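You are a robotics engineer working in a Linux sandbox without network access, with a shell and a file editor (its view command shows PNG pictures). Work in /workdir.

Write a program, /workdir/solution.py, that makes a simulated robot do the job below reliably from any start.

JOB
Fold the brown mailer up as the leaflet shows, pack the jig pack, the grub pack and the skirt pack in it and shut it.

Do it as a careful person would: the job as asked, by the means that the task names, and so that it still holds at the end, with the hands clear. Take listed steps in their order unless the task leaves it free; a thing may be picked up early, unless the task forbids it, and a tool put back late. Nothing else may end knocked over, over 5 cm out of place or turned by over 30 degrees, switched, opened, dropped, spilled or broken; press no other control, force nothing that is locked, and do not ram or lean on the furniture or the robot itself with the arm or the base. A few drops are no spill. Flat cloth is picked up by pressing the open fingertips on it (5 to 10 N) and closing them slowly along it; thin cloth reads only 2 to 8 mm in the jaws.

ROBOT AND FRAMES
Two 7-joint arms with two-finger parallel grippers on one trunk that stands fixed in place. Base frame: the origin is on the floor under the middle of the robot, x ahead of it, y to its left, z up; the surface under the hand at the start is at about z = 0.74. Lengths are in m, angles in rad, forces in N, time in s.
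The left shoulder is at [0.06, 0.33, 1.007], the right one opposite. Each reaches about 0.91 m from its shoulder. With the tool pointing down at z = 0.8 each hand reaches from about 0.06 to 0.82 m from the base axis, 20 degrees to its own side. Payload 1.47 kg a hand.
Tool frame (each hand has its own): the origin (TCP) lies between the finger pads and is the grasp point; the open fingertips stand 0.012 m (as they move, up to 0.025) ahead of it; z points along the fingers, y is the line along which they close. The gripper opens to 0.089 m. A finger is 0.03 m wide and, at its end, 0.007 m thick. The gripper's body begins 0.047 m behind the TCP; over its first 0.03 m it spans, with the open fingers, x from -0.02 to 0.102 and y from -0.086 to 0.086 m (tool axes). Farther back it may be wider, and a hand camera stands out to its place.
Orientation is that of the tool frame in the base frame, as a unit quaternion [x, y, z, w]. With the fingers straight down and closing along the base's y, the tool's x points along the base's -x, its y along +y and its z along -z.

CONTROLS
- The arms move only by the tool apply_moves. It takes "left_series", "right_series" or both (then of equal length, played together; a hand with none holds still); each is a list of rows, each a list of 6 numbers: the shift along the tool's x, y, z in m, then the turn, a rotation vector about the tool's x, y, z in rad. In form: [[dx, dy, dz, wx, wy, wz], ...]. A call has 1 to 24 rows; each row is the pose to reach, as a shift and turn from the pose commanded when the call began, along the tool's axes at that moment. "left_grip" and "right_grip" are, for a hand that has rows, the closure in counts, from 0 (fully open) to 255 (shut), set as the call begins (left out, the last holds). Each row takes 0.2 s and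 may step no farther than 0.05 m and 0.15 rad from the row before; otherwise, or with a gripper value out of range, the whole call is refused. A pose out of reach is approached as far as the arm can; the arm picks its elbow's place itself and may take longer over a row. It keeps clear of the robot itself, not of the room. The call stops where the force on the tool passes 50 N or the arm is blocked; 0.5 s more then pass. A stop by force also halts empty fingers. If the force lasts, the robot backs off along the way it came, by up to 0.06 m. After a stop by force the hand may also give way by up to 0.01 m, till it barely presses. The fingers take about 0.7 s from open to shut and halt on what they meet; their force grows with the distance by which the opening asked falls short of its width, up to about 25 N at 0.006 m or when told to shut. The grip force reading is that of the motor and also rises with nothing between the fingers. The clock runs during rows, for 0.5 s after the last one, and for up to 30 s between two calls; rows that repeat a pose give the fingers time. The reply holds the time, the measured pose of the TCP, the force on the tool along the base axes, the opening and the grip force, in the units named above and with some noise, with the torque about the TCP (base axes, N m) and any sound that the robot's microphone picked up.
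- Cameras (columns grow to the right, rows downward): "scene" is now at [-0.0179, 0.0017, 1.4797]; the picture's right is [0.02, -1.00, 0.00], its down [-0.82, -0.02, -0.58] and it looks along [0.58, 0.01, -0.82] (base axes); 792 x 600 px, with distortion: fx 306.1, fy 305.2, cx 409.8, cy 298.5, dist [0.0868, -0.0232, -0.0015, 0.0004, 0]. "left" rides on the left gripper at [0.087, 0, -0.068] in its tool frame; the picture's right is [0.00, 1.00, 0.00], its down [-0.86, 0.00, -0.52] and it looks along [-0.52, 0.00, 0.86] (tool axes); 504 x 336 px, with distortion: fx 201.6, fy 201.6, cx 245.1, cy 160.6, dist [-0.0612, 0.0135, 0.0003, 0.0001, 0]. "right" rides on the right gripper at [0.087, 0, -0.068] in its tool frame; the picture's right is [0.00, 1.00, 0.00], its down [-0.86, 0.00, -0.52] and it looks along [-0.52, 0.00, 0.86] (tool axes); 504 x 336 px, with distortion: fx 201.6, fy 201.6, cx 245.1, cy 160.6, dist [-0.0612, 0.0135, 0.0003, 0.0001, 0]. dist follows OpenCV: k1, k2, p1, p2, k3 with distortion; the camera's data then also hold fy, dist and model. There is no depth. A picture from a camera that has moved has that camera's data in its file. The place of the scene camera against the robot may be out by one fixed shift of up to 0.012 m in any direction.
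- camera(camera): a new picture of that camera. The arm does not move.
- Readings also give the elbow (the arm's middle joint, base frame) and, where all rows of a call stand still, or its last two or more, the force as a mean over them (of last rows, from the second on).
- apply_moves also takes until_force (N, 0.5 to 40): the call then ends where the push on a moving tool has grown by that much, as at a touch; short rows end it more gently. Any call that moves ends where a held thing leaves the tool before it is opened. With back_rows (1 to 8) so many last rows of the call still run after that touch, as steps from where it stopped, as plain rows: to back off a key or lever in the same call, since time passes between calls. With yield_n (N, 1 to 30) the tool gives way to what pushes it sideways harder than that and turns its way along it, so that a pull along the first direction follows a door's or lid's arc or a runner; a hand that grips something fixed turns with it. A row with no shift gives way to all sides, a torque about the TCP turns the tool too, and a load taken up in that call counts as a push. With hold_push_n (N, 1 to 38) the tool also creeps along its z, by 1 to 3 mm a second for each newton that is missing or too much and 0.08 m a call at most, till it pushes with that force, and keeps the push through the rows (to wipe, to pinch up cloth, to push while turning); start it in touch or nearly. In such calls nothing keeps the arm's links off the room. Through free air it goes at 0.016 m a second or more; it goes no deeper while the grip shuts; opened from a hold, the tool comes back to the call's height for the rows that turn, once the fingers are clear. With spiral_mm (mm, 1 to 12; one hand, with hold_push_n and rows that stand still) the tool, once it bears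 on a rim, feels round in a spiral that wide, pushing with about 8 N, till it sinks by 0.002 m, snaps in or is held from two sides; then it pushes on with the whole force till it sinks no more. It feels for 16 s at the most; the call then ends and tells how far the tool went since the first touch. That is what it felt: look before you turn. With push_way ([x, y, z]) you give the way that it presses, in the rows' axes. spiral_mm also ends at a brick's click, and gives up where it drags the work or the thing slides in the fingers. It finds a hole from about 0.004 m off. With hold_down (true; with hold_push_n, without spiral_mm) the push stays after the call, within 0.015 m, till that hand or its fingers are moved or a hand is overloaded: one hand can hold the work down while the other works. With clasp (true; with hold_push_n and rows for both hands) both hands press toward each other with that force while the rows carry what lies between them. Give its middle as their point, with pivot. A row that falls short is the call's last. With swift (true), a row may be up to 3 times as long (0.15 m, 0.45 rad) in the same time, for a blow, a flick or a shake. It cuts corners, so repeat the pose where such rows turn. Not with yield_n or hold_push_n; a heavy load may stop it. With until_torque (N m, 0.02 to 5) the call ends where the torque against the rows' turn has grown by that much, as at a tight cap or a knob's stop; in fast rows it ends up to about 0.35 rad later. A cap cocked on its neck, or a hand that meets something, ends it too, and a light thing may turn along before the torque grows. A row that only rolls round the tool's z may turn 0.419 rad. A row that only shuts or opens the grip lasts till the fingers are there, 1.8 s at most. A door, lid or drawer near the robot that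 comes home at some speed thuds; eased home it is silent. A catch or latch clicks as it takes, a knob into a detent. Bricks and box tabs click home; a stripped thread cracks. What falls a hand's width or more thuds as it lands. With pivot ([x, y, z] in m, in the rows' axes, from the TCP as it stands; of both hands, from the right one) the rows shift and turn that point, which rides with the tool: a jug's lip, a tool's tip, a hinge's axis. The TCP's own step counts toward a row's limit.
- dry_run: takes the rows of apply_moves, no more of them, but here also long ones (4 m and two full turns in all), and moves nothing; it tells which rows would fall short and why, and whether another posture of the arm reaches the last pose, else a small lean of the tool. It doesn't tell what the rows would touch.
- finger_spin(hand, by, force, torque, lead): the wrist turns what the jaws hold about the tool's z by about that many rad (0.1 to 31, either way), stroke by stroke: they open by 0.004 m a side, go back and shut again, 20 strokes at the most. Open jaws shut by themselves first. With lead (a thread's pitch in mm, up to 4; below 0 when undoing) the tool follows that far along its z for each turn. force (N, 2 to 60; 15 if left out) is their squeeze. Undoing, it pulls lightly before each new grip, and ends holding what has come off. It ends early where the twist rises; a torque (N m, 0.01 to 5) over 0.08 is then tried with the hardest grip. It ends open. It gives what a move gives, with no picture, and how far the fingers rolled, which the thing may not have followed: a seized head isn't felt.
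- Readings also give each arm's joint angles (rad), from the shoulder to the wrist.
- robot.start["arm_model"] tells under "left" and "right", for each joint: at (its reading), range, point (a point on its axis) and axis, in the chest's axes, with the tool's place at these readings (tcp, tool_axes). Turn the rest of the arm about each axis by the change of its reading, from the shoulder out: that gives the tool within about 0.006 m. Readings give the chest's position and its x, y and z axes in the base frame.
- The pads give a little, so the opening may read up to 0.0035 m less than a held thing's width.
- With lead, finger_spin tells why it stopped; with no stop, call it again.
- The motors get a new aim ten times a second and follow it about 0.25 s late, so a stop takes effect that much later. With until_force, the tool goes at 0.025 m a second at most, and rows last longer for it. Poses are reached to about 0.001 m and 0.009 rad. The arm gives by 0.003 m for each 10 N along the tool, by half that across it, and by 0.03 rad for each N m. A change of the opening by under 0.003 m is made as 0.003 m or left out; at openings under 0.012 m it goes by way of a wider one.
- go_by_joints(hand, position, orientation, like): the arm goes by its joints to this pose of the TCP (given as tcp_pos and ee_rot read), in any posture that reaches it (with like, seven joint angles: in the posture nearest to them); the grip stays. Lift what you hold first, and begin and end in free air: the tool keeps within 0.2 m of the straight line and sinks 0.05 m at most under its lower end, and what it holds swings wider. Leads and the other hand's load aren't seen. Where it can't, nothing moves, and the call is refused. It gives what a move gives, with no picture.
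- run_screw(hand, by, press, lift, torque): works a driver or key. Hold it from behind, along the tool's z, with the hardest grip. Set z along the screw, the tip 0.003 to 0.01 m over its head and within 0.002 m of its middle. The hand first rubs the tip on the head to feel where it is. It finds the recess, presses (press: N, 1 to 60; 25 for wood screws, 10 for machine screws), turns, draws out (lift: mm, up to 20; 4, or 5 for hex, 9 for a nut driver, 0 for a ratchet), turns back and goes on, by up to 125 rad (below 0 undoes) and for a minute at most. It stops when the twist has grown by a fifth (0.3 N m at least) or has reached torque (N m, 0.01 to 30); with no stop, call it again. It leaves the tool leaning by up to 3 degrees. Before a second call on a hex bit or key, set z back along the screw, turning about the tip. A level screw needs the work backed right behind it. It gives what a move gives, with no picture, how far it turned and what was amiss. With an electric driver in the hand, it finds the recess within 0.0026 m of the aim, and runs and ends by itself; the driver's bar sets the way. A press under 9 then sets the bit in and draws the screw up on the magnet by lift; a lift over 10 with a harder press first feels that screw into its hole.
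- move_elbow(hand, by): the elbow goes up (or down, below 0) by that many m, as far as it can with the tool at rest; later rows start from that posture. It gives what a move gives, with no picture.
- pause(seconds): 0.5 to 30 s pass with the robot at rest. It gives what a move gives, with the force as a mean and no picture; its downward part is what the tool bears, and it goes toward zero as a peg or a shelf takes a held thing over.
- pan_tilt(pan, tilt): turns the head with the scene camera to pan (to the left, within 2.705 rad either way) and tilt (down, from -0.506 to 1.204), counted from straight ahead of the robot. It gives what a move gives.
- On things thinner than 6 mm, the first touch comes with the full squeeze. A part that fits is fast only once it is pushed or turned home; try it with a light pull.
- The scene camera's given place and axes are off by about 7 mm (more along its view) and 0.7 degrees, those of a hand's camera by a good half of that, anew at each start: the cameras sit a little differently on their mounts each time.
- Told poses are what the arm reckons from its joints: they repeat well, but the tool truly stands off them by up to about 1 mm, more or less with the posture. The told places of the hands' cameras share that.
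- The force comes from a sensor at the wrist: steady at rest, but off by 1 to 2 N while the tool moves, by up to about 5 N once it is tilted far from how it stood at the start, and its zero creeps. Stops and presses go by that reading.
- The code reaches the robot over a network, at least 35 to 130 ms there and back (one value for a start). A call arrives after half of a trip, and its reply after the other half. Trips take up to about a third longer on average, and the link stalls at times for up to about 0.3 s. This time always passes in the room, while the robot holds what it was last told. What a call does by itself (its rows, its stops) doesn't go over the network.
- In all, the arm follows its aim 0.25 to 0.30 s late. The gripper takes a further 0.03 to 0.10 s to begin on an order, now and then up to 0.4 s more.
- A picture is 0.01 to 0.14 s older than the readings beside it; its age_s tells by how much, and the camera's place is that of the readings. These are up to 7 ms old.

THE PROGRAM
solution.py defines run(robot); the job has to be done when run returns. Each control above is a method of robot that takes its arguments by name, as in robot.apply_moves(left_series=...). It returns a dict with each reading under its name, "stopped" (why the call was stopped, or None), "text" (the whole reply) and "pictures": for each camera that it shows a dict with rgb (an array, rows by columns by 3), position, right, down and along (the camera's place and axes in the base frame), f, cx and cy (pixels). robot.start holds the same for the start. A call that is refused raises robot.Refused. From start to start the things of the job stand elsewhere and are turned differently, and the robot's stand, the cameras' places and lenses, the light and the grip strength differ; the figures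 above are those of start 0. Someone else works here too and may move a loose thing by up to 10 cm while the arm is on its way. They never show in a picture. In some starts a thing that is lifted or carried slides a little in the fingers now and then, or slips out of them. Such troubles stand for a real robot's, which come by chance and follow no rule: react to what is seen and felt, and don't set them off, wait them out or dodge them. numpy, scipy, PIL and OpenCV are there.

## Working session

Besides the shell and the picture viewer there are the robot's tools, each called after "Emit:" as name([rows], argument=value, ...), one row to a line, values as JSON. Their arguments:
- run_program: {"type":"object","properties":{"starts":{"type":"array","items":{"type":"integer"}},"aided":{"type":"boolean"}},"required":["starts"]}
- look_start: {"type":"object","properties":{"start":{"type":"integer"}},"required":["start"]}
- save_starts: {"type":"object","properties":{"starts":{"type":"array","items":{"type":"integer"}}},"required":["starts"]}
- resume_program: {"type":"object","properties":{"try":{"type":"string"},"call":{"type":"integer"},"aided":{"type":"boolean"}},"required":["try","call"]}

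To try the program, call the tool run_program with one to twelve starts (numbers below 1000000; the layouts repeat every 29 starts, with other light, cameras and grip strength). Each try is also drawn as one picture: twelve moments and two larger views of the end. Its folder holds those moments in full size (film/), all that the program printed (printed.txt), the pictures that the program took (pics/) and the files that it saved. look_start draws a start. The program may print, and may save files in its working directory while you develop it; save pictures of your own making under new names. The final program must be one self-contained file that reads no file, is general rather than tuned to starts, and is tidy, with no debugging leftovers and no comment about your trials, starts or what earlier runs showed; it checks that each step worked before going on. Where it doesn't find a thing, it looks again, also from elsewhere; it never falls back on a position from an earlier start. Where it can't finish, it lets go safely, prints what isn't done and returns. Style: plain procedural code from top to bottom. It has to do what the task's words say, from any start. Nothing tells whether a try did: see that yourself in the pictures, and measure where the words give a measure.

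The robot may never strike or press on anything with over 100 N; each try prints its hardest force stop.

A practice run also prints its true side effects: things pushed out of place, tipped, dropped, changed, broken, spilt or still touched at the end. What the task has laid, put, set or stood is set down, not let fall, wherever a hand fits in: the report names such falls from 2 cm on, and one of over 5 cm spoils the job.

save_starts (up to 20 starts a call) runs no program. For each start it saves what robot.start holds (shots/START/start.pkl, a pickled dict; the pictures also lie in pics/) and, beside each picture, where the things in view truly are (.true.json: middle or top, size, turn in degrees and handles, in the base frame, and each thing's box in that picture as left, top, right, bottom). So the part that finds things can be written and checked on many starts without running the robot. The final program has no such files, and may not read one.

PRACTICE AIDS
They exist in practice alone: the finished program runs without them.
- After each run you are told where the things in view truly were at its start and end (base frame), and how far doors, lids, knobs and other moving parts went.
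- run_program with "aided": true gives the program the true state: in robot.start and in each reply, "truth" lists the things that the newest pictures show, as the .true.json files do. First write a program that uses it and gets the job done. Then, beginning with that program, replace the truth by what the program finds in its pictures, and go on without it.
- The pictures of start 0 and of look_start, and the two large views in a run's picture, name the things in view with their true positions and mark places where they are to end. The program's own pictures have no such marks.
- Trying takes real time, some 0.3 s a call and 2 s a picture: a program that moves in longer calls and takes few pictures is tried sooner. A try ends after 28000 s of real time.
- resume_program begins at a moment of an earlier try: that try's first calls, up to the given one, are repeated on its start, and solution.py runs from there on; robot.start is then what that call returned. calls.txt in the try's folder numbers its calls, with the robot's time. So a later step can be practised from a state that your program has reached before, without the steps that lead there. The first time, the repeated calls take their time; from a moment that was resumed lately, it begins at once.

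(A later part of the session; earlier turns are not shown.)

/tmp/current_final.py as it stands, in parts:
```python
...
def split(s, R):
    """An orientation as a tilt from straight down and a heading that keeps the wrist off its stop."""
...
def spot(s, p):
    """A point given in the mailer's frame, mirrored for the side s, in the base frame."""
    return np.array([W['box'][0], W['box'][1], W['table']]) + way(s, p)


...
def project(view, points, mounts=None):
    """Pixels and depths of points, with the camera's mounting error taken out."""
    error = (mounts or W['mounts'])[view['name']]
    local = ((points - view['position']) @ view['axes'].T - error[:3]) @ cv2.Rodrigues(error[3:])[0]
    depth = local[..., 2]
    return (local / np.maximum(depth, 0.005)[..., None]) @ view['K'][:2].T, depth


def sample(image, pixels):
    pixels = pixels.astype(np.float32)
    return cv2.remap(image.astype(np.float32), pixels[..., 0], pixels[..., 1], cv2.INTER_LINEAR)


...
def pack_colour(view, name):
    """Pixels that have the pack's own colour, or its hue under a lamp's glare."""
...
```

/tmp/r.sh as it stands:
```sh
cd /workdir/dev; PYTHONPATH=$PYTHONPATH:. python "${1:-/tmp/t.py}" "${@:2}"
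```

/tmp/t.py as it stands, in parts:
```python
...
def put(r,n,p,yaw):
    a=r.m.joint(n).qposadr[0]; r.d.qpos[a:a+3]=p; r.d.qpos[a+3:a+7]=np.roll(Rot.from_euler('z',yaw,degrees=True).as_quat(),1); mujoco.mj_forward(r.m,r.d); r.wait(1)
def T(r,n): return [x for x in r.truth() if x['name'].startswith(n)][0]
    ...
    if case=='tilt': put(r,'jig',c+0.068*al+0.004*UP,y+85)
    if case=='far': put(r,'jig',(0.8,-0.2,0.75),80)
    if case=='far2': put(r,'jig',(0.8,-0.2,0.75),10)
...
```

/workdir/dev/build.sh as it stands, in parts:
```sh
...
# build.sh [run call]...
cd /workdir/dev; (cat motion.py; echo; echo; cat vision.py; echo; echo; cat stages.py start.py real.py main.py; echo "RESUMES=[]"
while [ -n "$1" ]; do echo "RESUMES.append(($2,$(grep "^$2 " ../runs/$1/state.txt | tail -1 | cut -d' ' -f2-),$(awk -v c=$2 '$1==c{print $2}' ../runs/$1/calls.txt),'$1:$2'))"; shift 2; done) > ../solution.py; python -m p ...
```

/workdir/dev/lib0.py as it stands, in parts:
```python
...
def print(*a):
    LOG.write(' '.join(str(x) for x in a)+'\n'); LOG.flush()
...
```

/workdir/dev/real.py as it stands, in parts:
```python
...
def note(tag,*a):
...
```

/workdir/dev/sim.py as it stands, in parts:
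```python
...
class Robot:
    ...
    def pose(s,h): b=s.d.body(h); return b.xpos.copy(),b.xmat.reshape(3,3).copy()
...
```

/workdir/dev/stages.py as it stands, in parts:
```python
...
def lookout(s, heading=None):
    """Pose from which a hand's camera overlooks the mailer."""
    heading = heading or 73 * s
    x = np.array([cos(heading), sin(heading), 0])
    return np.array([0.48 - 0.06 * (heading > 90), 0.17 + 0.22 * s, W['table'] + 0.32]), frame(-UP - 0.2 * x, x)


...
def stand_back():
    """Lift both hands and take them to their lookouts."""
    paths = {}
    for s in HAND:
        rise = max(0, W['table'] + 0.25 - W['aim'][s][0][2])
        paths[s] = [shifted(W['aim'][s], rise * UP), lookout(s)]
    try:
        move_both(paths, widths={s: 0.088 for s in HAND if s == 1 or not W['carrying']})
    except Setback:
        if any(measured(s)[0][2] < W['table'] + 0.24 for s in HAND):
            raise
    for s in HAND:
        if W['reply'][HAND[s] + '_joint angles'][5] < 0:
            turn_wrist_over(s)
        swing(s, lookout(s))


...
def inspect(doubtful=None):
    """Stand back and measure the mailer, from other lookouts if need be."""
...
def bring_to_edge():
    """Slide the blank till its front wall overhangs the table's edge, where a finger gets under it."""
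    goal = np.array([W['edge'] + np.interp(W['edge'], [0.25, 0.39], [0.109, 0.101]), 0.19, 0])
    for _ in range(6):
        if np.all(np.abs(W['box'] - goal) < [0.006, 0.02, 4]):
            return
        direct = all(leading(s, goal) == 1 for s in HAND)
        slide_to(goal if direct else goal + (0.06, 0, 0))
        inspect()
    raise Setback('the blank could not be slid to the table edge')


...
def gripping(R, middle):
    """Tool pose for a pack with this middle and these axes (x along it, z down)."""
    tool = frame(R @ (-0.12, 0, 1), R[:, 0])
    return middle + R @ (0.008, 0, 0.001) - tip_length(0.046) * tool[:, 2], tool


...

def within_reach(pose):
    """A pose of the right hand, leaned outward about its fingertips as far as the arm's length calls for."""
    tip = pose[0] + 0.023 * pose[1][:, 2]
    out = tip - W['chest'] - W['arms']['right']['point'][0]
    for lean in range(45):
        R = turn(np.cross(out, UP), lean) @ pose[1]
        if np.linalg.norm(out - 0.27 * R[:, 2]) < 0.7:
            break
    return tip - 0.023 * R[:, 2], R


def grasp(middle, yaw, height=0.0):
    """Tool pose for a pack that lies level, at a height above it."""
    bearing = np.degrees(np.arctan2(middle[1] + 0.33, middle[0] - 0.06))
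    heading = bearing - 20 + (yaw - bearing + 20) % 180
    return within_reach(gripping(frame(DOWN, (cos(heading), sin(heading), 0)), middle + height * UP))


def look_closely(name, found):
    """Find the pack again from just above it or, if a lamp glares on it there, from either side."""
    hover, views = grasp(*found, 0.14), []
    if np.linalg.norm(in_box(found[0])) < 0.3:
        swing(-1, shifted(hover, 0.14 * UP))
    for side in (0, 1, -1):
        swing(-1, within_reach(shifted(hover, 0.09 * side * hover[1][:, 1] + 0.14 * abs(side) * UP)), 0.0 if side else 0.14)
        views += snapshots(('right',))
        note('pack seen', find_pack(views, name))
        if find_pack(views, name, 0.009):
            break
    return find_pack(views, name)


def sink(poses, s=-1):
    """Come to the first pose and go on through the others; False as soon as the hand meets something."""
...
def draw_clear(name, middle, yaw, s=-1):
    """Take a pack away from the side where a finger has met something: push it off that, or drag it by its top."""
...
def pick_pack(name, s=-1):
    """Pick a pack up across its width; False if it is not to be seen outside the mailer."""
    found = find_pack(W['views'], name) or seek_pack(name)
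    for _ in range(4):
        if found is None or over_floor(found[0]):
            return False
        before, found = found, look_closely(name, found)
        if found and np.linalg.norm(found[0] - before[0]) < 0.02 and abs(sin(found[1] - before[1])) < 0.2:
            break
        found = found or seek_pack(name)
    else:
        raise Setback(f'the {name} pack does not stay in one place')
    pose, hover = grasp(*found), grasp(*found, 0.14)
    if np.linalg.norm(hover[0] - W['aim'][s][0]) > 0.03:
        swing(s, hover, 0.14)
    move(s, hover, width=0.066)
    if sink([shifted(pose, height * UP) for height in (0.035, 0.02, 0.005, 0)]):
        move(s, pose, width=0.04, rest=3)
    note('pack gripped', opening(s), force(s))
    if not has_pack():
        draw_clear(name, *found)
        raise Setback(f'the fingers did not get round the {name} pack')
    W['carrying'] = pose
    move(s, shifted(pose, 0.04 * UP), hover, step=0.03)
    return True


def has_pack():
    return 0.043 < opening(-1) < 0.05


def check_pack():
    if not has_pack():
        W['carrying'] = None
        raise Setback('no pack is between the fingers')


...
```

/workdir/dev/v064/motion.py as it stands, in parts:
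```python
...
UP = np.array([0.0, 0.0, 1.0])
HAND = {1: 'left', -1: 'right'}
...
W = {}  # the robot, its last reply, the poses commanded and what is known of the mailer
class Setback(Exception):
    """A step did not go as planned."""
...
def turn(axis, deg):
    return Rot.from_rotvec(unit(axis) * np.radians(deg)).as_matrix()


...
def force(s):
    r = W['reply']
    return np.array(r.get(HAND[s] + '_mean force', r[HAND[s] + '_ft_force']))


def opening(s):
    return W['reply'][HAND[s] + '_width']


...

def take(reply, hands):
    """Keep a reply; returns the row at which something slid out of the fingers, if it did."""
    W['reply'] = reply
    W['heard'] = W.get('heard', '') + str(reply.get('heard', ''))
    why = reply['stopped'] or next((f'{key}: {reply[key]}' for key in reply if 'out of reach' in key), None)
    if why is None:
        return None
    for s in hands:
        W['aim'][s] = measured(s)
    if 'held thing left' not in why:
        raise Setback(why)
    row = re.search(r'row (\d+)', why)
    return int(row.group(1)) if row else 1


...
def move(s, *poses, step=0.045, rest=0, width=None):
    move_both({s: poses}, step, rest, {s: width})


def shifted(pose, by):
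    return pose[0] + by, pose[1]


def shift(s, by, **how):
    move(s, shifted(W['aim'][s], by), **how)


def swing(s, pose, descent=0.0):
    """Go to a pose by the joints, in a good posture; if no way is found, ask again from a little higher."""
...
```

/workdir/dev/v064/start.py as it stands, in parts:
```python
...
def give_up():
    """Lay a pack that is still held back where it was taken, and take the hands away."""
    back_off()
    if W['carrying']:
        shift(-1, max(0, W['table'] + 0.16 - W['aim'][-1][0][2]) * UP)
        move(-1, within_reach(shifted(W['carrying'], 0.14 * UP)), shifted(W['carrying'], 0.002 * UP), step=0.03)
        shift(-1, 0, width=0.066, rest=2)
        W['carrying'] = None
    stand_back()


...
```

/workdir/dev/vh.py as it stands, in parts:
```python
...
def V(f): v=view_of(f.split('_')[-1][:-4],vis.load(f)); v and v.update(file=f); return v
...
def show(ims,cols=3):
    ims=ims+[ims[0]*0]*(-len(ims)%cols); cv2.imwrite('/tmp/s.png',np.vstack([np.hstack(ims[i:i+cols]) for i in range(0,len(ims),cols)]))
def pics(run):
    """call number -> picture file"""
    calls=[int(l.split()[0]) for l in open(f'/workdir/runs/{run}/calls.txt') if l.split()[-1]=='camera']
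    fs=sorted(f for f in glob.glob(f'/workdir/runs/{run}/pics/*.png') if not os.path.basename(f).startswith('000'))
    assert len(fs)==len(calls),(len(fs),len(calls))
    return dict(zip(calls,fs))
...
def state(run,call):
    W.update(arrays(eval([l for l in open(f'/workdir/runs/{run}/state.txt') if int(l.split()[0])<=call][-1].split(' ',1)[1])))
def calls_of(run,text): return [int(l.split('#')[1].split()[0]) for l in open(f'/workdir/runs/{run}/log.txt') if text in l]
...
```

```bash
cd /workdir/dev; grep -n "sink" ../runs/065_start79/log.txt | sed -n 7,10p | cut -c1-150; python - <<'E'
s=open('stages.py').read()
a=s.index('def within_reach'); b=s.index('def grasp(')
s=s[:a]+s[b:]
s=s.replace("paths[s] = [shifted(W['aim'][s], rise * UP), lookout(s)]","paths[s] = [within_reach(s, shifted(W['aim'][s], rise * UP)), lookout(s)]")
s=s.replace("return within_reach(gripping(","return within_reach(-1, gripping(").replace("swing(-1, within_reach(shifted(","swing(-1, within_reach(-1, shifted(")
old=s[s.index("    if sink([shifted(pose, height * UP)"):s.index("def has_pack")]
new='''    if not sink([shifted(pose, height * UP) for height in (0.035, 0.02, 0.005, 0)]):
        draw_clear(name, *found)
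        raise Setback(f'the fingers did not get round the {name} pack')
    move(s, pose, width=0.04, rest=3)
    if not has_pack():  # a pack that hangs over the board's edge lies lower
        move(s, pose, width=0.066, rest=2)
        sink([shifted(pose, -depth * UP) for depth in (0, 0.007, 0.012)])
        shift(s, 0, width=0.04, rest=3)
    note('pack gripped', opening(s), force(s))
    W['carrying'] = W['aim'][s]
    check_pack()
    move(s, shifted(pose, 0.04 * UP), hover, step=0.03)
    return True


'''
s=s.replace(old,new)
open('stages.py','w').write(s)
m=open('motion.py').read()
m=m.replace("def take(reply, hands):",'''def within_reach(s, pose):
    """A pose, leaned outward about the fingertips as far as the arm's length calls for."""
    tip = pose[0] + 0.023 * pose[1][:, 2]
    out = tip - W['chest'] - W['arms'][HAND[s]]['point'][0]
    for lean in range(45):
        R = turn(np.cross(out, UP), lean) @ pose[1]
        if np.linalg.norm(out - 0.27 * R[:, 2]) < 0.7:
            break
    return tip - 0.023 * R[:, 2], R


def take(reply, hands):''')
open('motion.py','w').write(m)
t=open('start.py').read()
old=t[t.index("        shift(-1, max(0"):t.index("        shift(-1, 0, width=0.066")]
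new='''        rise = max(0, W['table'] + 0.16 - W['aim'][-1][0][2])
        above = [within_reach(-1, pose) for pose in (shifted(W['aim'][-1], rise * UP), shifted(W['carrying'], 0.14 * UP))]
        move(-1, *above, shifted(W['carrying'], 0.002 * UP), step=0.03)
'''
t=t.replace(old,new)
open('start.py','w').write(t)
E
grep -n "within_reach" *.py | grep -v solution_; python final.py; python - <<'E'
t=open('/tmp/t.py').read()
t=t.replace("    if case=='far':","    if case=='tilt2': put(r,'jig',c-0.128*ac+0.002*UP,y)\n    if case=='tilt3': put(r,'jig',c-0.138*ac+0.002*UP,y+10)\n    if case=='tilt4': put(r,'jig',c-0.153*ac+0.002*UP,y)\n    if case=='far':")
t=t.replace("    inspect()\n","    inspect(); print(T(r,'jig'))\n")
open('/tmp/t.py','w').write(t)
E
(timeout 550 /tmp/r.sh /tmp/t.py tilt2 tilt3 tilt4 edge > /tmp/o_1.txt 2>&1 &) ; timeout 550 /tmp/r.sh /tmp/t.py tilt far far2 > /tmp/o_2.txt 2>&1; sleep 20; cat /tmp/o_1.txt /tmp/o_2.txt | grep -v "fit \|unmoved\| seen \[\|sink\|pack over\|packs\|pack down"  | cut -c1-170
```

```text
162:611.8 #390 sink [-0.13 -0.14  0.15] gru(0.595,-0.259,0.76,180,0)
163:613.2 #391 sink [-0.8 -0.3  3.7] gru(0.595,-0.259,0.76,-180,0)
164:614.5 #392 sink [-3.   1.5  9.4] 
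174:642.4 #414 sink [-0.07 -0.07  0.4 ] elbowR[ 0.26 -0.31  1.23]
motion.py:124:def within_reach(s, pose):
stages.py:30:        paths[s] = [within_reach(s, shifted(W['aim'][s], rise * UP)), lookout(s)]
stages.py:730:    return within_reach(-1, gripping(frame(DOWN, (cos(heading), sin(heading), 0)), middle + height * UP))
stages.py:739:        swing(-1, within_reach(-1, shifted(hover, 0.09 * side * hover[1][:, 1] + 0.14 * abs(side) * UP)), 0.0 if side else 0.14)
start.py:15:        above = [within_reach(-1, pose) for pose in (shifted(W['aim'][-1], rise * UP), shifted(W['carrying'], 0.14 * UP))]
unused globals {'run'}
1450 lines; longest 140 over 140: []
===== tilt2
{'name': 'jig pack', 'centre': [0.3587, -0.3599, 0.7563], 'yaw': -42.0, 'tilt': 22.8}
483.3 pack seen (array([ 0.3602, -0.3601,  0.76  ]), np.float64(138.3664659154017))  ||  IK:swing elbow-0.341
497.5 pack gripped 0.0445 [ 3.1  3.8 12.2]  || board|R tip 14N, jig|R tip 19N
Trying again to pack: no pack is between the fingers
501.9 TROUBLE no pack is between the fingers  || board|R tip 7N, jig|R tip 11N
516.8 NOT DONE pack  || 
Trying again to pack: the jig pack does not stay in one place
569.5 TROUBLE the jig pack does not stay in one place  || 
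581.8 NOT DONE pack  || 
Trying again to pack: the jig pack does not stay in one place
634.5 TROUBLE the jig pack does not stay in one place  || 
646.8 NOT DONE pack  || 
Trying again to pack: the jig pack does not stay in one place
699.5 TROUBLE the jig pack does not stay in one place  || 
711.8 NOT DONE pack  || 
Trying again to pack: the jig pack does not stay in one place
764.5 TROUBLE the jig pack does not stay in one place  || 
776.8 NOT DONE pack  || 
could not pack
[('bro', [0.002, -0.0, 0.002], -90.5, 0.0), ('jig', [-0.093, -0.521, 0.023], -40.0, 90.0), ('gru', [-0.006, -0.419, 0.02], -41.5, 0.0), ('ski', [0.046, -0.359, 0.02], -41
===== tilt3
{'name': 'jig pack', 'centre': [0.3528, -0.3667, 0.7553], 'yaw': -32.9, 'tilt': 14.3}
483.3 pack seen (array([ 0.3534, -0.3672,  0.76  ]), np.float64(146.8529962950437))  ||  IK:swing elbow-0.339
497.5 pack gripped 0.0479 [ 2.4  3.9 11.4]  || board|R tip 27N, jig|R tip 18N
===== tilt
{'name': 'jig pack', 'centre': [0.5055, -0.3152, 0.7549], 'yaw': 52.3, 'tilt': 15.7}
492.3 draw clear [ 0.3  0.2 -0. ] [ 0.8 -0.6 -0. ]  || grub|R tip 6N
527.7 dragged [0. 0. 0.]  || jig|R tip 3N
Trying again to pack: the fingers did not get round the jig pack
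529.3 TROUBLE the fingers did not get round the jig pack  || 
542.0 NOT DONE pack  || 
554.1 draw clear [ 0.3  0.2 -0. ] [ 0.8 -0.6 -0. ]  || grub|R tip 10N
589.5 dragged [-0.9  0.8  3.1]  || jig|R tip 3N
Trying again to pack: the fingers did not get round the jig pack
591.1 TROUBLE the fingers did not get round the jig pack  || jig|R tip 1N
603.6 NOT DONE pack  || 
614.7 pack gripped 0.0456 [0.02 0.   0.05]  || jig|R tip 6N
649.2 DONE pack  || 
[('bro', [0.002, -0.0, 0.002], -90.5, 0.0), ('jig', [0.006, 0.058, 0.011], 179.3, 0.0), ('gru', [-0.004, -0.411, 0.02], -44.2, 0.0), ('ski', [0.051, -0.354, 0.02], -42.0,
===== far
{'name': 'jig pack', 'centre': [0.8, -0.2, 0.748], 'yaw': 80.0, 'tilt': 0.0}
494.4 pack gripped 0.0471 [-0.2  0.   1.5]  || jig|R tip 20N
528.9 DONE pack  || 
[('bro', [0.003, -0.0, 0.002], -90.5, 0.0), ('jig', [0.007, 0.057, 0.011], 179.1, 0.0), ('gru', [-0.002, -0.414, 0.02], -42.0, 0.0), ('ski', [0.051, -0.354, 0.02], -42.0,
===== far2
{'name': 'jig pack', 'centre': [0.8, -0.2, 0.748], 'yaw': 10.0, 'tilt': 0.0}
491.3 pack gripped 0.0456 [-0.01 -0.06  0.1 ]  || jig|R tip 6N
525.8 DONE pack  || 
[('bro', [0.003, -0.0, 0.002], -90.5, 0.0), ('jig', [0.009, 0.057, 0.011], 178.2, 0.0), ('gru', [-0.002, -0.414, 0.02], -42.0, 0.0), ('ski', [0.051, -0.354, 0.02], -42.0,
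```

```bash
cd /workdir/dev; pkill -f /tmp/t.py; python - <<'E'
s=open('stages.py').read()
old=s[s.index("    if not sink([shifted(pose, height * UP)"):s.index("def has_pack")]
new='''    if sink([shifted(pose, height * UP) for height in (0.035, 0.02, 0.005, 0)]):
        move(s, pose, width=0.04, rest=3)
    note('pack gripped', opening(s), force(s))
    if not has_pack():
        draw_clear(name, *found)
        raise Setback(f'the fingers did not get round the {name} pack')
    W['carrying'] = pose
    move(s, shifted(pose, 0.04 * UP), hover, step=0.03)
    return True


'''
s=s.replace(old,new)
open('stages.py','w').write(s)
E
python final.py; cp ../solution.py /tmp/current_final.py
(timeout 400 /tmp/r.sh /tmp/t.py tilt2 tilt3 > /tmp/o_1.txt 2>&1 &) ; timeout 400 /tmp/r.sh /tmp/t.py tilt4 edge > /tmp/o_2.txt 2>&1; sleep 30; cat /tmp/o_1.txt /tmp/o_2.txt | grep -v "fit \|unmoved\| seen \[\|sink\|pack over\|packs\|pack down\|Trying\|NOT DONE"  | cut -c1-170
```

```text
unused globals {'run'}
1446 lines; longest 140 over 140: []
===== tilt2
{'name': 'jig pack', 'centre': [0.3587, -0.3599, 0.7563], 'yaw': -42.0, 'tilt': 22.8}
483.3 pack seen (array([ 0.3602, -0.3601,  0.76  ]), np.float64(138.3664659154017))  ||  IK:swing elbow-0.341
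491.3 pack gripped 0.0405 [0.4 0.6 2.5]  || jig|R tip 13N
496.5 pushed off [-0.06 -0.07  0.1 ]  || jig|R tip 0N
500.6 pack seen (array([ 0.3588, -0.362 ,  0.76  ]), np.float64(138.69139014634777))  || jig|R tip 0N
523.1 dragged [-1.9 -2.   7.8]  || jig|R tip 8N
524.7 TROUBLE the fingers did not get round the jig pack  || jig|R tip 2N
551.1 pack gripped 0.0456 [-0.   0.   0.1]  || jig|R tip 7N
585.6 DONE pack  || 
[('bro', [0.002, -0.0, 0.002], -90.5, 0.0), ('jig', [0.006, 0.058, 0.011], -0.6, 0.0), ('gru', [0.012, -0.401, 0.02], -43.6, 0.0), ('ski', [0.066, -0.342, 0.02], -43.5, 0
===== tilt3
{'name': 'jig pack', 'centre': [0.3528, -0.3667, 0.7553], 'yaw': -32.9, 'tilt': 14.3}
483.3 pack seen (array([ 0.3534, -0.3672,  0.76  ]), np.float64(146.8529962950437))  ||  IK:swing elbow-0.339
491.3 pack gripped 0.0403 [0.2 0.  2.1]  || jig|R tip 9N
529.1 dragged [-1.  -1.5  3.1]  || jig|R tip 5N
530.7 TROUBLE the fingers did not get round the jig pack  || jig|R tip 1N
549.3 pack seen (array([ 0.3601, -0.346 ,  0.76  ]), np.float64(137.20260051473218))  ||  IK:right elbow-0.34 IK:swing elbow-0.343
562.5 pushed off [0. 0. 0.]  ||  IK:right j4
566.6 pack seen (array([ 0.3603, -0.3461,  0.76  ]), np.float64(137.72631158129775))  ||  IK:right elbow-0.34 IK:right j4 IK:swing elbow-0.335
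593.9 dragged [0.8 0.9 3. ]  || jig|R tip 1N IK:right elbow-0.33 IK:right j4
595.5 TROUBLE the fingers did not get round the jig pack  || jig|R tip 1N IK:right j4
613.9 pack seen (array([ 0.3387, -0.3757,  0.748 ]), np.float64(142.85331170762993))  ||  IK:swing elbow-0.339
621.9 pack gripped 0.0456 [-0.01  0.    0.07]  || jig|R tip 6N
656.4 DONE pack  || 
[('bro', [0.002, -0.0, 0.002], -90.5, 0.0), ('jig', [0.007, 0.058, 0.011], -0.7, 0.0), ('gru', [0.013, -0.398, 0.02], -42.8, 0.0), ('ski', [0.067, -0.339, 0.02], -42.8, 0
===== tilt4
{'name': 'jig pack', 'centre': [0.3436, -0.3767, 0.748], 'yaw': -42.0, 'tilt': 0.0}
483.3 pack seen (array([ 0.3402, -0.3737,  0.76  ]), np.float64(138.36646282214946))  ||  IK:swing elbow-0.341
496.5 pushed off [0. 0. 0.]  ||  IK:right j4
500.6 pack seen (array([ 0.3406, -0.3736,  0.76  ]), np.float64(137.72631804260473))  ||  IK:right j4
527.9 dragged [0.1 0.5 1.7]  || jig|R tip 3N IK:right j4
529.5 TROUBLE the fingers did not get round the jig pack  || jig|R tip 1N IK:right j4
547.9 pack seen (array([ 0.3187, -0.4002,  0.748 ]), np.float64(146.30994394947172))  ||  IK:swing dev0.06
555.9 pack gripped 0.0456 [-0.01 -0.01  0.03]  || jig|R tip 6N
590.4 DONE pack  || 
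[('bro', [0.002, -0.0, 0.002], -90.5, 0.0), ('jig', [0.006, 0.058, 0.011], 179.3, 0.0), ('gru', [-0.002, -0.414, 0.02], -42.0, 0.0), ('ski', [0.051, -0.354, 0.02], -42.0,
===== edge
{'name': 'jig pack', 'centre': [0.5114, -0.3219, 0.748], 'yaw': 48.0, 'tilt': 0.0}
491.3 pack gripped 0.04 [ 0.4 -0.2  2. ]  || grub|R rib 8N
493.7 draw clear [ 0.05   0.033 -0.005] [ 0.7 -0.7 -0. ]  || grub|R rib 4N, grub|R tip 0N
527.9 dragged [-0.8  0.8  3. ]  || jig|R tip 1N
529.5 TROUBLE the fingers did not get round the jig pack  || jig|R tip 1N
553.1 pack gripped 0.0456 [-0.   -0.04  0.08]  || jig|R tip 7N
587.6 DONE pack  || 
[('bro', [0.002, -0.0, 0.002], -90.5, 0.0), ('jig', [0.007, 0.057, 0.011], 179.3, 0.0), ('gru', [-0.003, -0.414, 0.02], -41.3, 0.0), ('ski', [0.051, -0.354, 0.02], -42.0,
```

```bash
cd /workdir/dev; cat > /tmp/a.py <<'E'
from vh import *
ims=[]
for run in('065_start79','065_start74'):
    P=pics(run)
    for c in calls_of(run,'pack over')[:3]:
        f=[P[k] for k in range(c+1,c+6) if k in P and 'right' in P[k]][0]
        ims.append(cv2.imread(f))
show(ims,3)
E
/tmp/r.sh /tmp/a.py; cat $(ls ../runs/065_start79/pics/*right.json | tail -1); cat vis.py | head -30
```

```text
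{"position": [0.5088, -0.1439, 1.1097], "right": [-0.9562, -0.2927, -0.0048], "down": [-0.2186, 0.7031, 0.6766], "along": [-0.1946, 0.6481, -0.7362], "f": 201.6, "cx": 245.1, "cy": 160.6, "fy": 201.6, "dist": [-0.0612, 0.0135, 0.0003, 0.0001, 0], "model": "radial", "age_s": 0.024}import cv2,json,numpy as np,glob
def load(f):
    c=json.load(open(f.replace('.png','.json'))); c={k:(np.array(v) if isinstance(v,list) else v) for k,v in c.items()}
    c['rgb']=cv2.imread(f)[:,:,::-1].copy(); return c
def project(c,P):
    d=np.asarray(P,float)-c['position']; z=d@c['along']; x=d@c['right']/z; y=d@c['down']/z
    k1,k2,p1,p2,k3=c['dist']; r2=x*x+y*y; g=1+k1*r2+k2*r2**2+k3*r2**3
    xd=x*g+2*p1*x*y+p2*(r2+2*x*x); yd=y*g+p1*(r2+2*y*y)+2*p2*x*y
    uv=np.stack([c['cx']+c['f']*xd,c['cy']+c['fy']*yd],-1)
    uv[(z<=0.01)|(r2>3.2)]=-1e4
    return uv
def ortho(c,x0,x1,y0,y1,z,res):
    xs=np.arange(x1,x0,-res); ys=np.arange(y1,y0,-res)
    X,Y=np.meshgrid(xs,ys,indexing='ij'); P=np.stack([X,Y,np.full_like(X,z)],-1)
    uv=project(c,P).astype(np.float32)
    return cv2.remap(c['rgb'],uv[...,0],uv[...,1],cv2.INTER_CUBIC),uv
```

View /tmp/s.png

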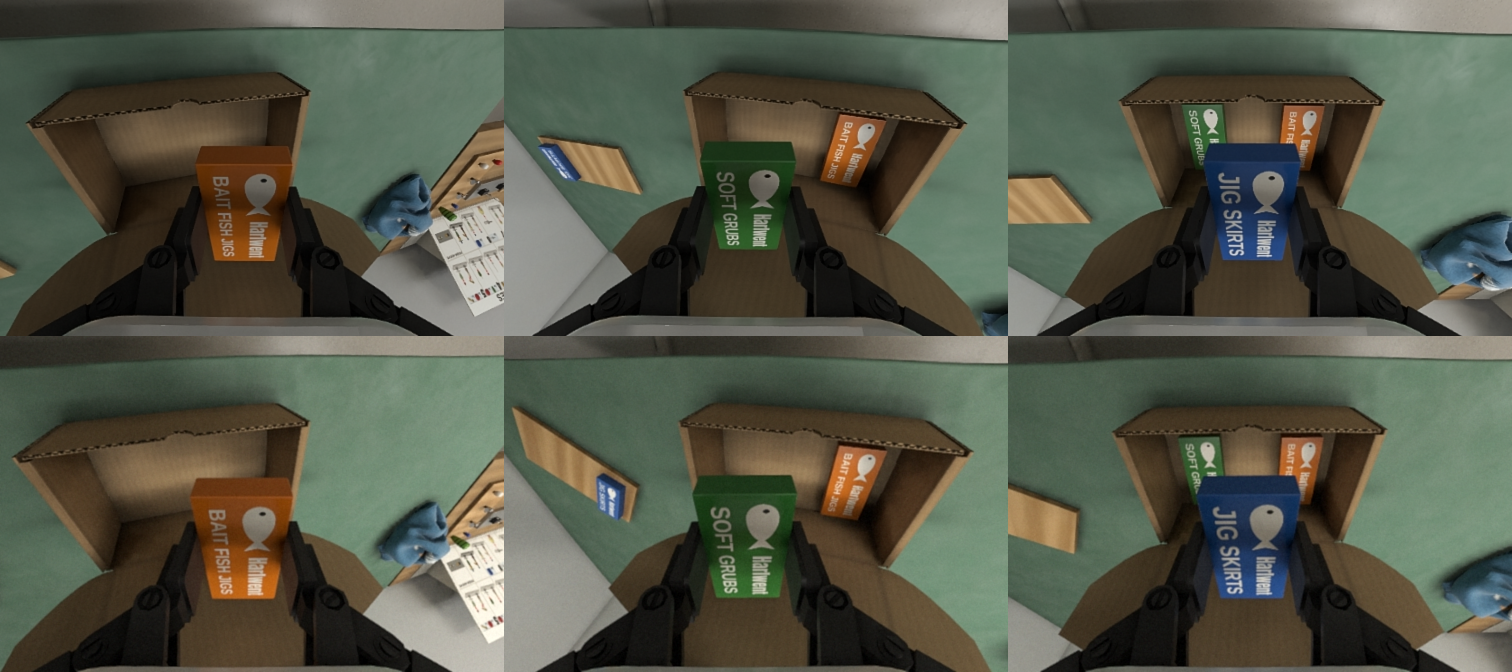

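```bash
cd /workdir/dev; cat > /tmp/a.py <<'E'
from vh import *
import re
from multiprocessing import Pool
data=[]
for d in sorted(glob.glob('/workdir/runs/05[6-9]*')+glob.glob('/workdir/runs/06[45]*')):
    run=d.split('/')[-1]
    try: P=pics(run); L=open(d+'/log.txt').read().splitlines()
    except Exception as e: continue
    k=0
    for l in L:
        if ' DONE pack the' in l and 'NOT' not in l: k+=1
        if 'pack over' in l and k<3 and float(l.split('pack over ')[1].split()[0])>0.043:
            c=int(l.split('#')[1].split()[0]); fs=[P[j] for j in range(c+1,c+6) if j in P and 'right' in P[j]]
            n=['jig','grub','skirt'][k]; m=re.search(n[:3]+r'\([^)]*\)',l)
            if fs: data.append((run,c,fs[0],n,m and m.group(0)))
def one(d):
    run,c,f,name,t=d; state(run,c); view=V(f); p,R=W['aim'][-1]
    xs=np.arange(-0.02,0.1,0.001)
    points=p+np.stack(np.broadcast_arrays(xs[:,None],np.linspace(-0.016,0.016,9),0.035),-1)@R.T
    share=sample(pack_colour(view,name),project(view,points)[0]).mean(1)
    return (xs[share>0.6].max() if (share>0.6).any() else 9), share[(xs>0.025)&(xs<0.032)].min(), share[xs>0.05].max()
with Pool(2) as p: R=np.array(p.map(one,data))
for n in('jig','grub','skirt'):
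    A=R[[d[3]==n for d in data]]; print(n,len(A),np.percentile(A,[0,5,50,95,100],axis=0).T)
med=np.median(R[:,0])
for d,r in zip(data,R):
    if abs(r[0]-med)>0.0035 or r[1]<0.8 or r[2]>0.3: print(d[0],d[1],d[4],r)
E
/tmp/r.sh /tmp/a.py
```

```text
jig 50 [[0.034  0.034  0.036  0.0396 9.    ]
 [0.     1.     1.     1.     1.    ]
 [0.     0.     0.     0.     0.066 ]]
grub 50 [[0.034  0.035  0.037  0.039  0.05  ]
 [0.3333 1.     1.     1.     1.    ]
 [0.     0.     0.     0.     1.    ]]
skirt 45 [[0.034  0.035  0.037  0.0388 9.    ]
 [0.     1.     1.     1.     1.    ]
 [0.     0.     0.     0.     0.    ]]
064_start54 626 gru(-0.036,-0.025,0.154,0,16) [0.05   0.3333 1.    ]
064_start59 450 jig(-0.02,0.027,0.153,0,16) [9. 0. 0.]
064_start59 681 ski(-0.024,0.003,0.152,-1,0) [9. 0. 0.]
064_start62 337 jig(-0.035,0.025,0.154,1,16) [0.049  0.3333 0.066 ]
```

```bash
cd /workdir/dev; grep -n "gru(\|pack seen\|INJ" ../runs/064_start54/log.txt | cut -c1-170 | head -24; cat > /tmp/a.py <<'E'
from vh import *
ims=[]
for run,c in(('064_start59',450),('064_start59',681),('064_start54',626)):
    P=pics(run)
    f=[P[k] for k in range(c+1,c+6) if k in P and 'right' in P[k]][0]
    ims.append(cv2.imread(f)); state(run,c); v=V(f); print(v['smooth'][155,245],v['smooth'][200,210],np.median(v['smooth'][...,1][v['table']|v['card']]))
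show(ims,3)
E
/tmp/r.sh /tmp/a.py
```

```text
2: 20.2 #11 seen [0.4, -0.0, -0.1]  bro(0.476,0.12,0.741,0,0) jig(0.503,-0.393,0.76,-5,0) gru(0.506,-0.313,0.76,-2,0) ski(0.509,-0.233,0.76,1,0) ord(0.506,-0.313,0.746,-2
140:487.6 #327 pack seen [ 0.5029 -0.3932  0.76  ] 175.4 
145:498.0 #334 INJECT ('in', -0.02, -0.03, -30, 0.12) jig(0.502,-0.393,0.9,-5,0)
180:737.0 #514 pack seen [ 0.5045 -0.3134  0.76  ] 177.8 
181:741.5 #517 sink [-0.27 -0.03  0.  ] gru(0.494,-0.341,0.76,-1,0)
183:744.0 #519 sink [-3.9 -2.4 10.4] gru(0.496,-0.34,0.76,-2,0)
185:746.8 #521 draw clear [-0.05  0.43  0.  ] gru(0.495,-0.339,0.76,-2,0)
187:762.7 #537 drag from [-0.4 -0.4  1.8] gru(0.496,-0.339,0.76,-2,0)
188:783.5 #554 drag to [-1.  -3.3  5.4] gru(0.496,-0.332,0.76,-2,0) ski(0.509,-0.231,0.76,1,0) ord(0.506,-0.311,0.746,-2,0)
193:798.4 #568 pack seen [ 0.4947 -0.3321  0.76  ] 177.3 
198:808.3 #575 INJECT ('adj',) gru(0.496,-0.333,0.9,-2,0)
199:816.3 #580 TROUBLE no pack is between the fingers gru(0.497,-0.304,0.76,-6,0)
203:832.6 #593 pack seen [ 0.4955 -0.3046  0.76  ] 173.5 
207:841.5 #599 pack gripped 0.0461 [ 0.1  -0.21 -0.48] gru(0.497,-0.305,0.76,-6,0)
209:848.9 #603 pack over 0.0405 [ 0.9  0.  -0.8] gru(0.454,0.0,0.748,152,0) elbowR[ 0.22 -0.15  1.19]
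214:869.3 #617 pack seen [ 0.4658 -0.0067  0.748 ] 153.4 
218:877.9 #623 pack gripped 0.0461 [ 0.63 -0.43 -0.16] gru(0.454,0.0,0.748,153,0)
219:882.6 #626 pack over 0.0461 [ 0.4 -0.5 -1.2] gru(-0.036,-0.025,0.154,0,16) elbowR[ 0.19 -0.14  1.19]
221:889.4 #633 sink [ 0.13  0.07 -0.03] gru(-0.005,-0.049,0.042,0,16)
222:890.7 #634 sink [ 0.1 -0.3  4.4] jig(-0.011,-0.022,0.011,-42,0) gru(-0.003,-0.051,0.032,0,14)
223:891.9 #635 sink [-2.  -2.5 16.7] gru(-0.003,-0.052,0.031,0,11)
225:900.2 #640 packs {'jig': None, 'grub': None, 'skirt': ([0.049, -0.396, 0.02], 180)} bro(0.469,0.177,0.741,-1,0) gru(-0.004,-0.054,0.027,1,0)
231:921.8 #658 pack seen [ 0.5075 -0.2316  0.76  ] 1.4 
283:1087.8 #774 tuck (53, 118) [-1.3  0.7  0.4] [0.29 0.05 0.59] bro(0.485,0.178,0.741,-2,0) gru(-0.007,-0.055,0.027,0,0) lid=52 TF=116
[115.7839  95.8902  73.0978] [128.5779 138.9548 120.5374] 112.25064
[ 70.5317 100.8465  65.8583] [130.2198 152.7155 134.7637] 120.938644
[38.4602 80.1377 35.9901] [26.8088 48.2862 23.4819] 104.78332
```

View /tmp/s.png

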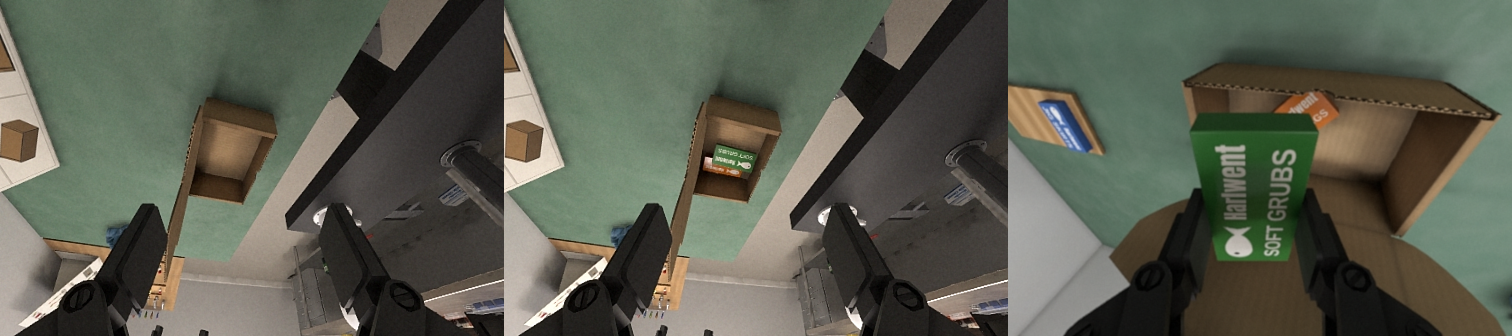

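```bash
cd /workdir/runs; ls 064_start65 | head -20; for s in 65 63 64; do echo == $s; awk '/DONE fold the left side wall/{f=1} f' 064_start$s/log.txt | grep "INJ\|TROUBLE\|packs\|pack gripped\|pack seen\|pack down" | sed 's/elbow.*//' | cut -c1-190 | head -19; done
```

```text
calls.txt
film
film.png
joints.txt
log.txt
pics
printed.txt
solution.py
state.txt
== 65
500.2 #313 pack seen [ 0.585  -0.3282  0.76  ] 164.7 
510.1 #319 pack gripped 0.0459 [-0.26 -0.66  0.15] jig(0.585,-0.328,0.76,-16,0)
512.0 #320 INJECT ('in', -0.02, 0.0, -20, 0.14) jig(0.584,-0.328,0.9,-16,0)
525.3 #327 TROUBLE no pack is between the fingers bro(0.458,0.149,0.741,0,0) jig(-0.011,-0.005,0.011,-15,0) lid=-0 
549.1 #341 packs {'jig': None, 'grub': ([0.137, -0.384, 0.02], 0), 'skirt': None} 
552.0 #344 packs {'jig': None, 'grub': ([0.137, -0.384, 0.02], 0), 'skirt': None} 
555.4 #347 packs {'jig': ([-0.01, -0.006, 0.011], 164), 'grub': ([0.137, -0.384, 0.02], 0), 'skirt': None} 
615.5 #388 packs {'jig': None, 'grub': ([0.134, -0.388, 0.02], 180), 'skirt': None} 
618.4 #391 packs {'jig': None, 'grub': ([0.134, -0.388, 0.02], 180), 'skirt': None} 
621.6 #394 packs {'jig': ([-0.01, -0.005, 0.011], 164), 'grub': ([0.134, -0.388, 0.02], 180), 'skirt': None} 
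680.9 #435 packs {'jig': None, 'grub': ([0.134, -0.394, 0.02], 171), 'skirt': None} 
684.0 #438 packs {'jig': None, 'grub': ([0.134, -0.394, 0.02], 171), 'skirt': None} 
687.4 #441 packs {'jig': ([-0.008, 0.001, 0.011], 165), 'grub': ([0.134, -0.394, 0.02], 171), 'skirt': None} 
748.0 #482 packs {'jig': None, 'grub': None, 'skirt': None} 
750.8 #485 packs {'jig': None, 'grub': None, 'skirt': None} 
754.2 #488 packs {'jig': None, 'grub': None, 'skirt': None} 
756.8 #489 TROUBLE the jig pack is not seen in the mailer 
778.4 #503 packs {'jig': None, 'grub': None, 'skirt': None} 
781.3 #506 packs {'jig': None, 'grub': None, 'skirt': None} 
== 63
488.6 #311 pack seen [ 0.5939 -0.2869  0.76  ] 53.7 
498.0 #317 pack gripped 0.0459 [ 0.25 -0.09  0.34] 
499.8 #318 INJECT ('in', -0.02, -0.09, -30, 0.14) jig(0.594,-0.286,0.9,54,0)
512.8 #325 TROUBLE no pack is between the fingers bro(0.459,0.149,0.741,0,0) jig(-0.004,-0.055,0.011,-6,180) 
535.8 #339 packs {'jig': ([-0.002, -0.057, 0.011], 174), 'grub': ([0.07, -0.395, 0.02], 58), 'skirt': ([0.001, -0.354, 0.02], 61)} 
604.5 #388 packs {'jig': ([-0.002, -0.054, 0.011], 173), 'grub': None, 'skirt': ([0.002, -0.383, 0.02], 61)} 
675.0 #441 packs {'jig': ([-0.002, -0.05, 0.011], 173), 'grub': None, 'skirt': ([0.009, -0.401, 0.02], 61)} 
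746.5 #493 packs {'jig': ([-0.002, -0.044, 0.011], 172), 'grub': None, 'skirt': None} 
763.7 #505 pack seen [ 0.5254 -0.2444  0.76  ] 57.0 
772.8 #511 pack gripped 0.0459 [ 0.23 -0.18  0.44] gru(0.527,-0.242,0.76,58,0)
781.1 #519 TROUBLE right hand out of reach, approached as far as the arm can: row 1 (row 1: the arm is stretched; short by 0.043 m and 0.0 rad) 
== 64
535.1 #330 pack seen [ 0.4371 -0.3954  0.76  ] 8.1 
545.1 #336 pack gripped 0.0458 [-0.17  0.1   0.16] jig(0.438,-0.395,0.76,8,0)
546.9 #337 INJECT ('wall',) jig(0.438,-0.395,0.9,8,0)
558.0 #344 TROUBLE no pack is between the fingers jig(0.46,-0.009,0.748,165,0)
581.5 #358 pack seen [ 0.4605 -0.0103  0.748 ] 165.4 
591.5 #364 pack gripped 0.0458 [-0.3 -0.9  1.4] jig(0.459,-0.009,0.748,165,0) RIW=98 RWT=81
599.1 #371 TROUBLE the mailer has moved 
630.3 #392 pack down 0.0458 [ 0.01 -0.05 -0.83] 
638.0 #397 packs {'jig': ([0.008, 0.06, 0.011], 179), 'grub': None, 'skirt': ([-0.054, -0.402, 0.02], 0)} jig(0.006,0.059,0.011,0,0)
655.3 #409 pack seen [ 0.4202 -0.3169  0.76  ] 11.3 
664.1 #415 pack gripped 0.0458 [-0.09 -0.02  0.13] gru(0.423,-0.316,0.76,12,0)
666.0 #416 INJECT ('in', -0.025, -0.04, -10, 0.13) gru(0.422,-0.316,0.9,12,0)
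678.0 #423 TROUBLE no pack is between the fingers gru(-0.025,-0.048,0.043,-6,47)
712.4 #449 packs {'jig': ([0.008, 0.058, 0.011], 0), 'grub': ([-0.027, -0.063, 0.011], 0), 'skirt': ([-0.054, -0.401, 0.02], 0)} 
773.1 #493 packs {'jig': ([0.008, 0.059, 0.011], 1), 'grub': None, 'skirt': ([-0.077, -0.403, 0.02], 4)} 
775.9 #496 packs {'jig': ([0.008, 0.059, 0.011], 1), 'grub': None, 'skirt': ([-0.077, -0.403, 0.02], 4)} 
779.9 #499 packs {'jig': ([0.008, 0.058, 0.011], 180), 'grub': ([-0.013, -0.055, 0.011], 2), 'skirt': ([-0.077, -0.403, 0.02], 4)} 
840.2 #542 packs {'jig': ([0.007, 0.059, 0.011], 3), 'grub': None, 'skirt': ([-0.089, -0.405, 0.02], 3)} 
842.9 #545 packs {'jig': ([0.007, 0.059, 0.011], 3), 'grub': None, 'skirt': ([-0.089, -0.405, 0.02], 3)} 
```

```bash
cd /workdir/dev; python - <<'E'
t=open('vh.py').read()
t=t.replace("if not os.path.basename(f).startswith('000'))","if not os.path.basename(f).startswith('000')); fs.sort(key=lambda f:int(os.path.basename(f).split('_')[0]))")
open('vh.py','w').write(t)
E
cat > /tmp/a.py <<'E'
from vh import *
import re
from multiprocessing import Pool
data=[]
for d in sorted(glob.glob('/workdir/runs/05[89]*')+glob.glob('/workdir/runs/06[45]*')):
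    run=d.split('/')[-1]
    try: P=pics(run); L=open(d+'/log.txt').read().splitlines()
    except Exception as e: continue
    k=0; inj=False
    for l in L:
        if ' DONE pack the' in l and 'NOT' not in l: k+=1
        if "INJECT ('in'" in l: inj=True
        if ' packs {' in l and k<3:
            c=int(l.split('#')[1].split()[0]); n=['jig','grub','skirt'][k]
            if c in P: data.append((run,c,P[c],k,inj,"'%s': None"%n not in l))
def one(d):
    run,c,f,k,inj,_=d; state(run,c); view=V(f)
    us,vs=np.arange(-0.06,0.061,0.003),np.arange(-0.093,0.094,0.003)
    floor=spot(1,0.02*UP)+np.stack(np.broadcast_arrays(us[:,None],vs,0),-1)@turn(UP,W['box'][2]).T
    S=[sample(pack_colour(view,n),project(view,floor)[0]) for n in('jig','grub','skirt')]
    return [s.mean() for s in S]+[S[0][:,vs<0.02].mean()]
with Pool(2) as p: R=np.array(p.map(one,data))
K=np.array([d[3] for d in data]); I=np.array([d[4] for d in data]); F=np.array([d[5] for d in data])
pc=lambda a: np.percentile(a,[0,5,50,95,100]).round(3)
for k in range(3):
    print(k,'present',(K==k).sum(),pc(R[(K==k)&~I,k]),'blob found',F[(K==k)&~I].mean().round(2),'inj',pc(R[(K==k)&I,k]), 'absent',pc(R[K<k,k]) if k else pc(R[~I,3]))
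for d,r in zip(data,R):
    if r[d[3]]<0.05: print(d[0],d[1],d[3],d[4],r)
E
/tmp/r.sh /tmp/a.py
```

```text
0 present 100 [0.06  0.084 0.135 0.159 0.162] blob found 0.79 inj [0.068 0.072 0.095 0.192 0.198] absent [0. 0. 0. 0. 0.]
1 present 121 [0.05  0.078 0.112 0.194 0.198] blob found 0.39 inj [0.078 0.082 0.124 0.201 0.221] absent [0. 0. 0. 0. 0.]
2 present 56 [0.108 0.116 0.154 0.178 0.181] blob found 0.69 inj [0.152 0.155 0.185 0.204 0.204] absent [0.    0.    0.    0.001 0.028]
058_start5 359 1 False [0.1528 0.0499 0.     0.    ]
```

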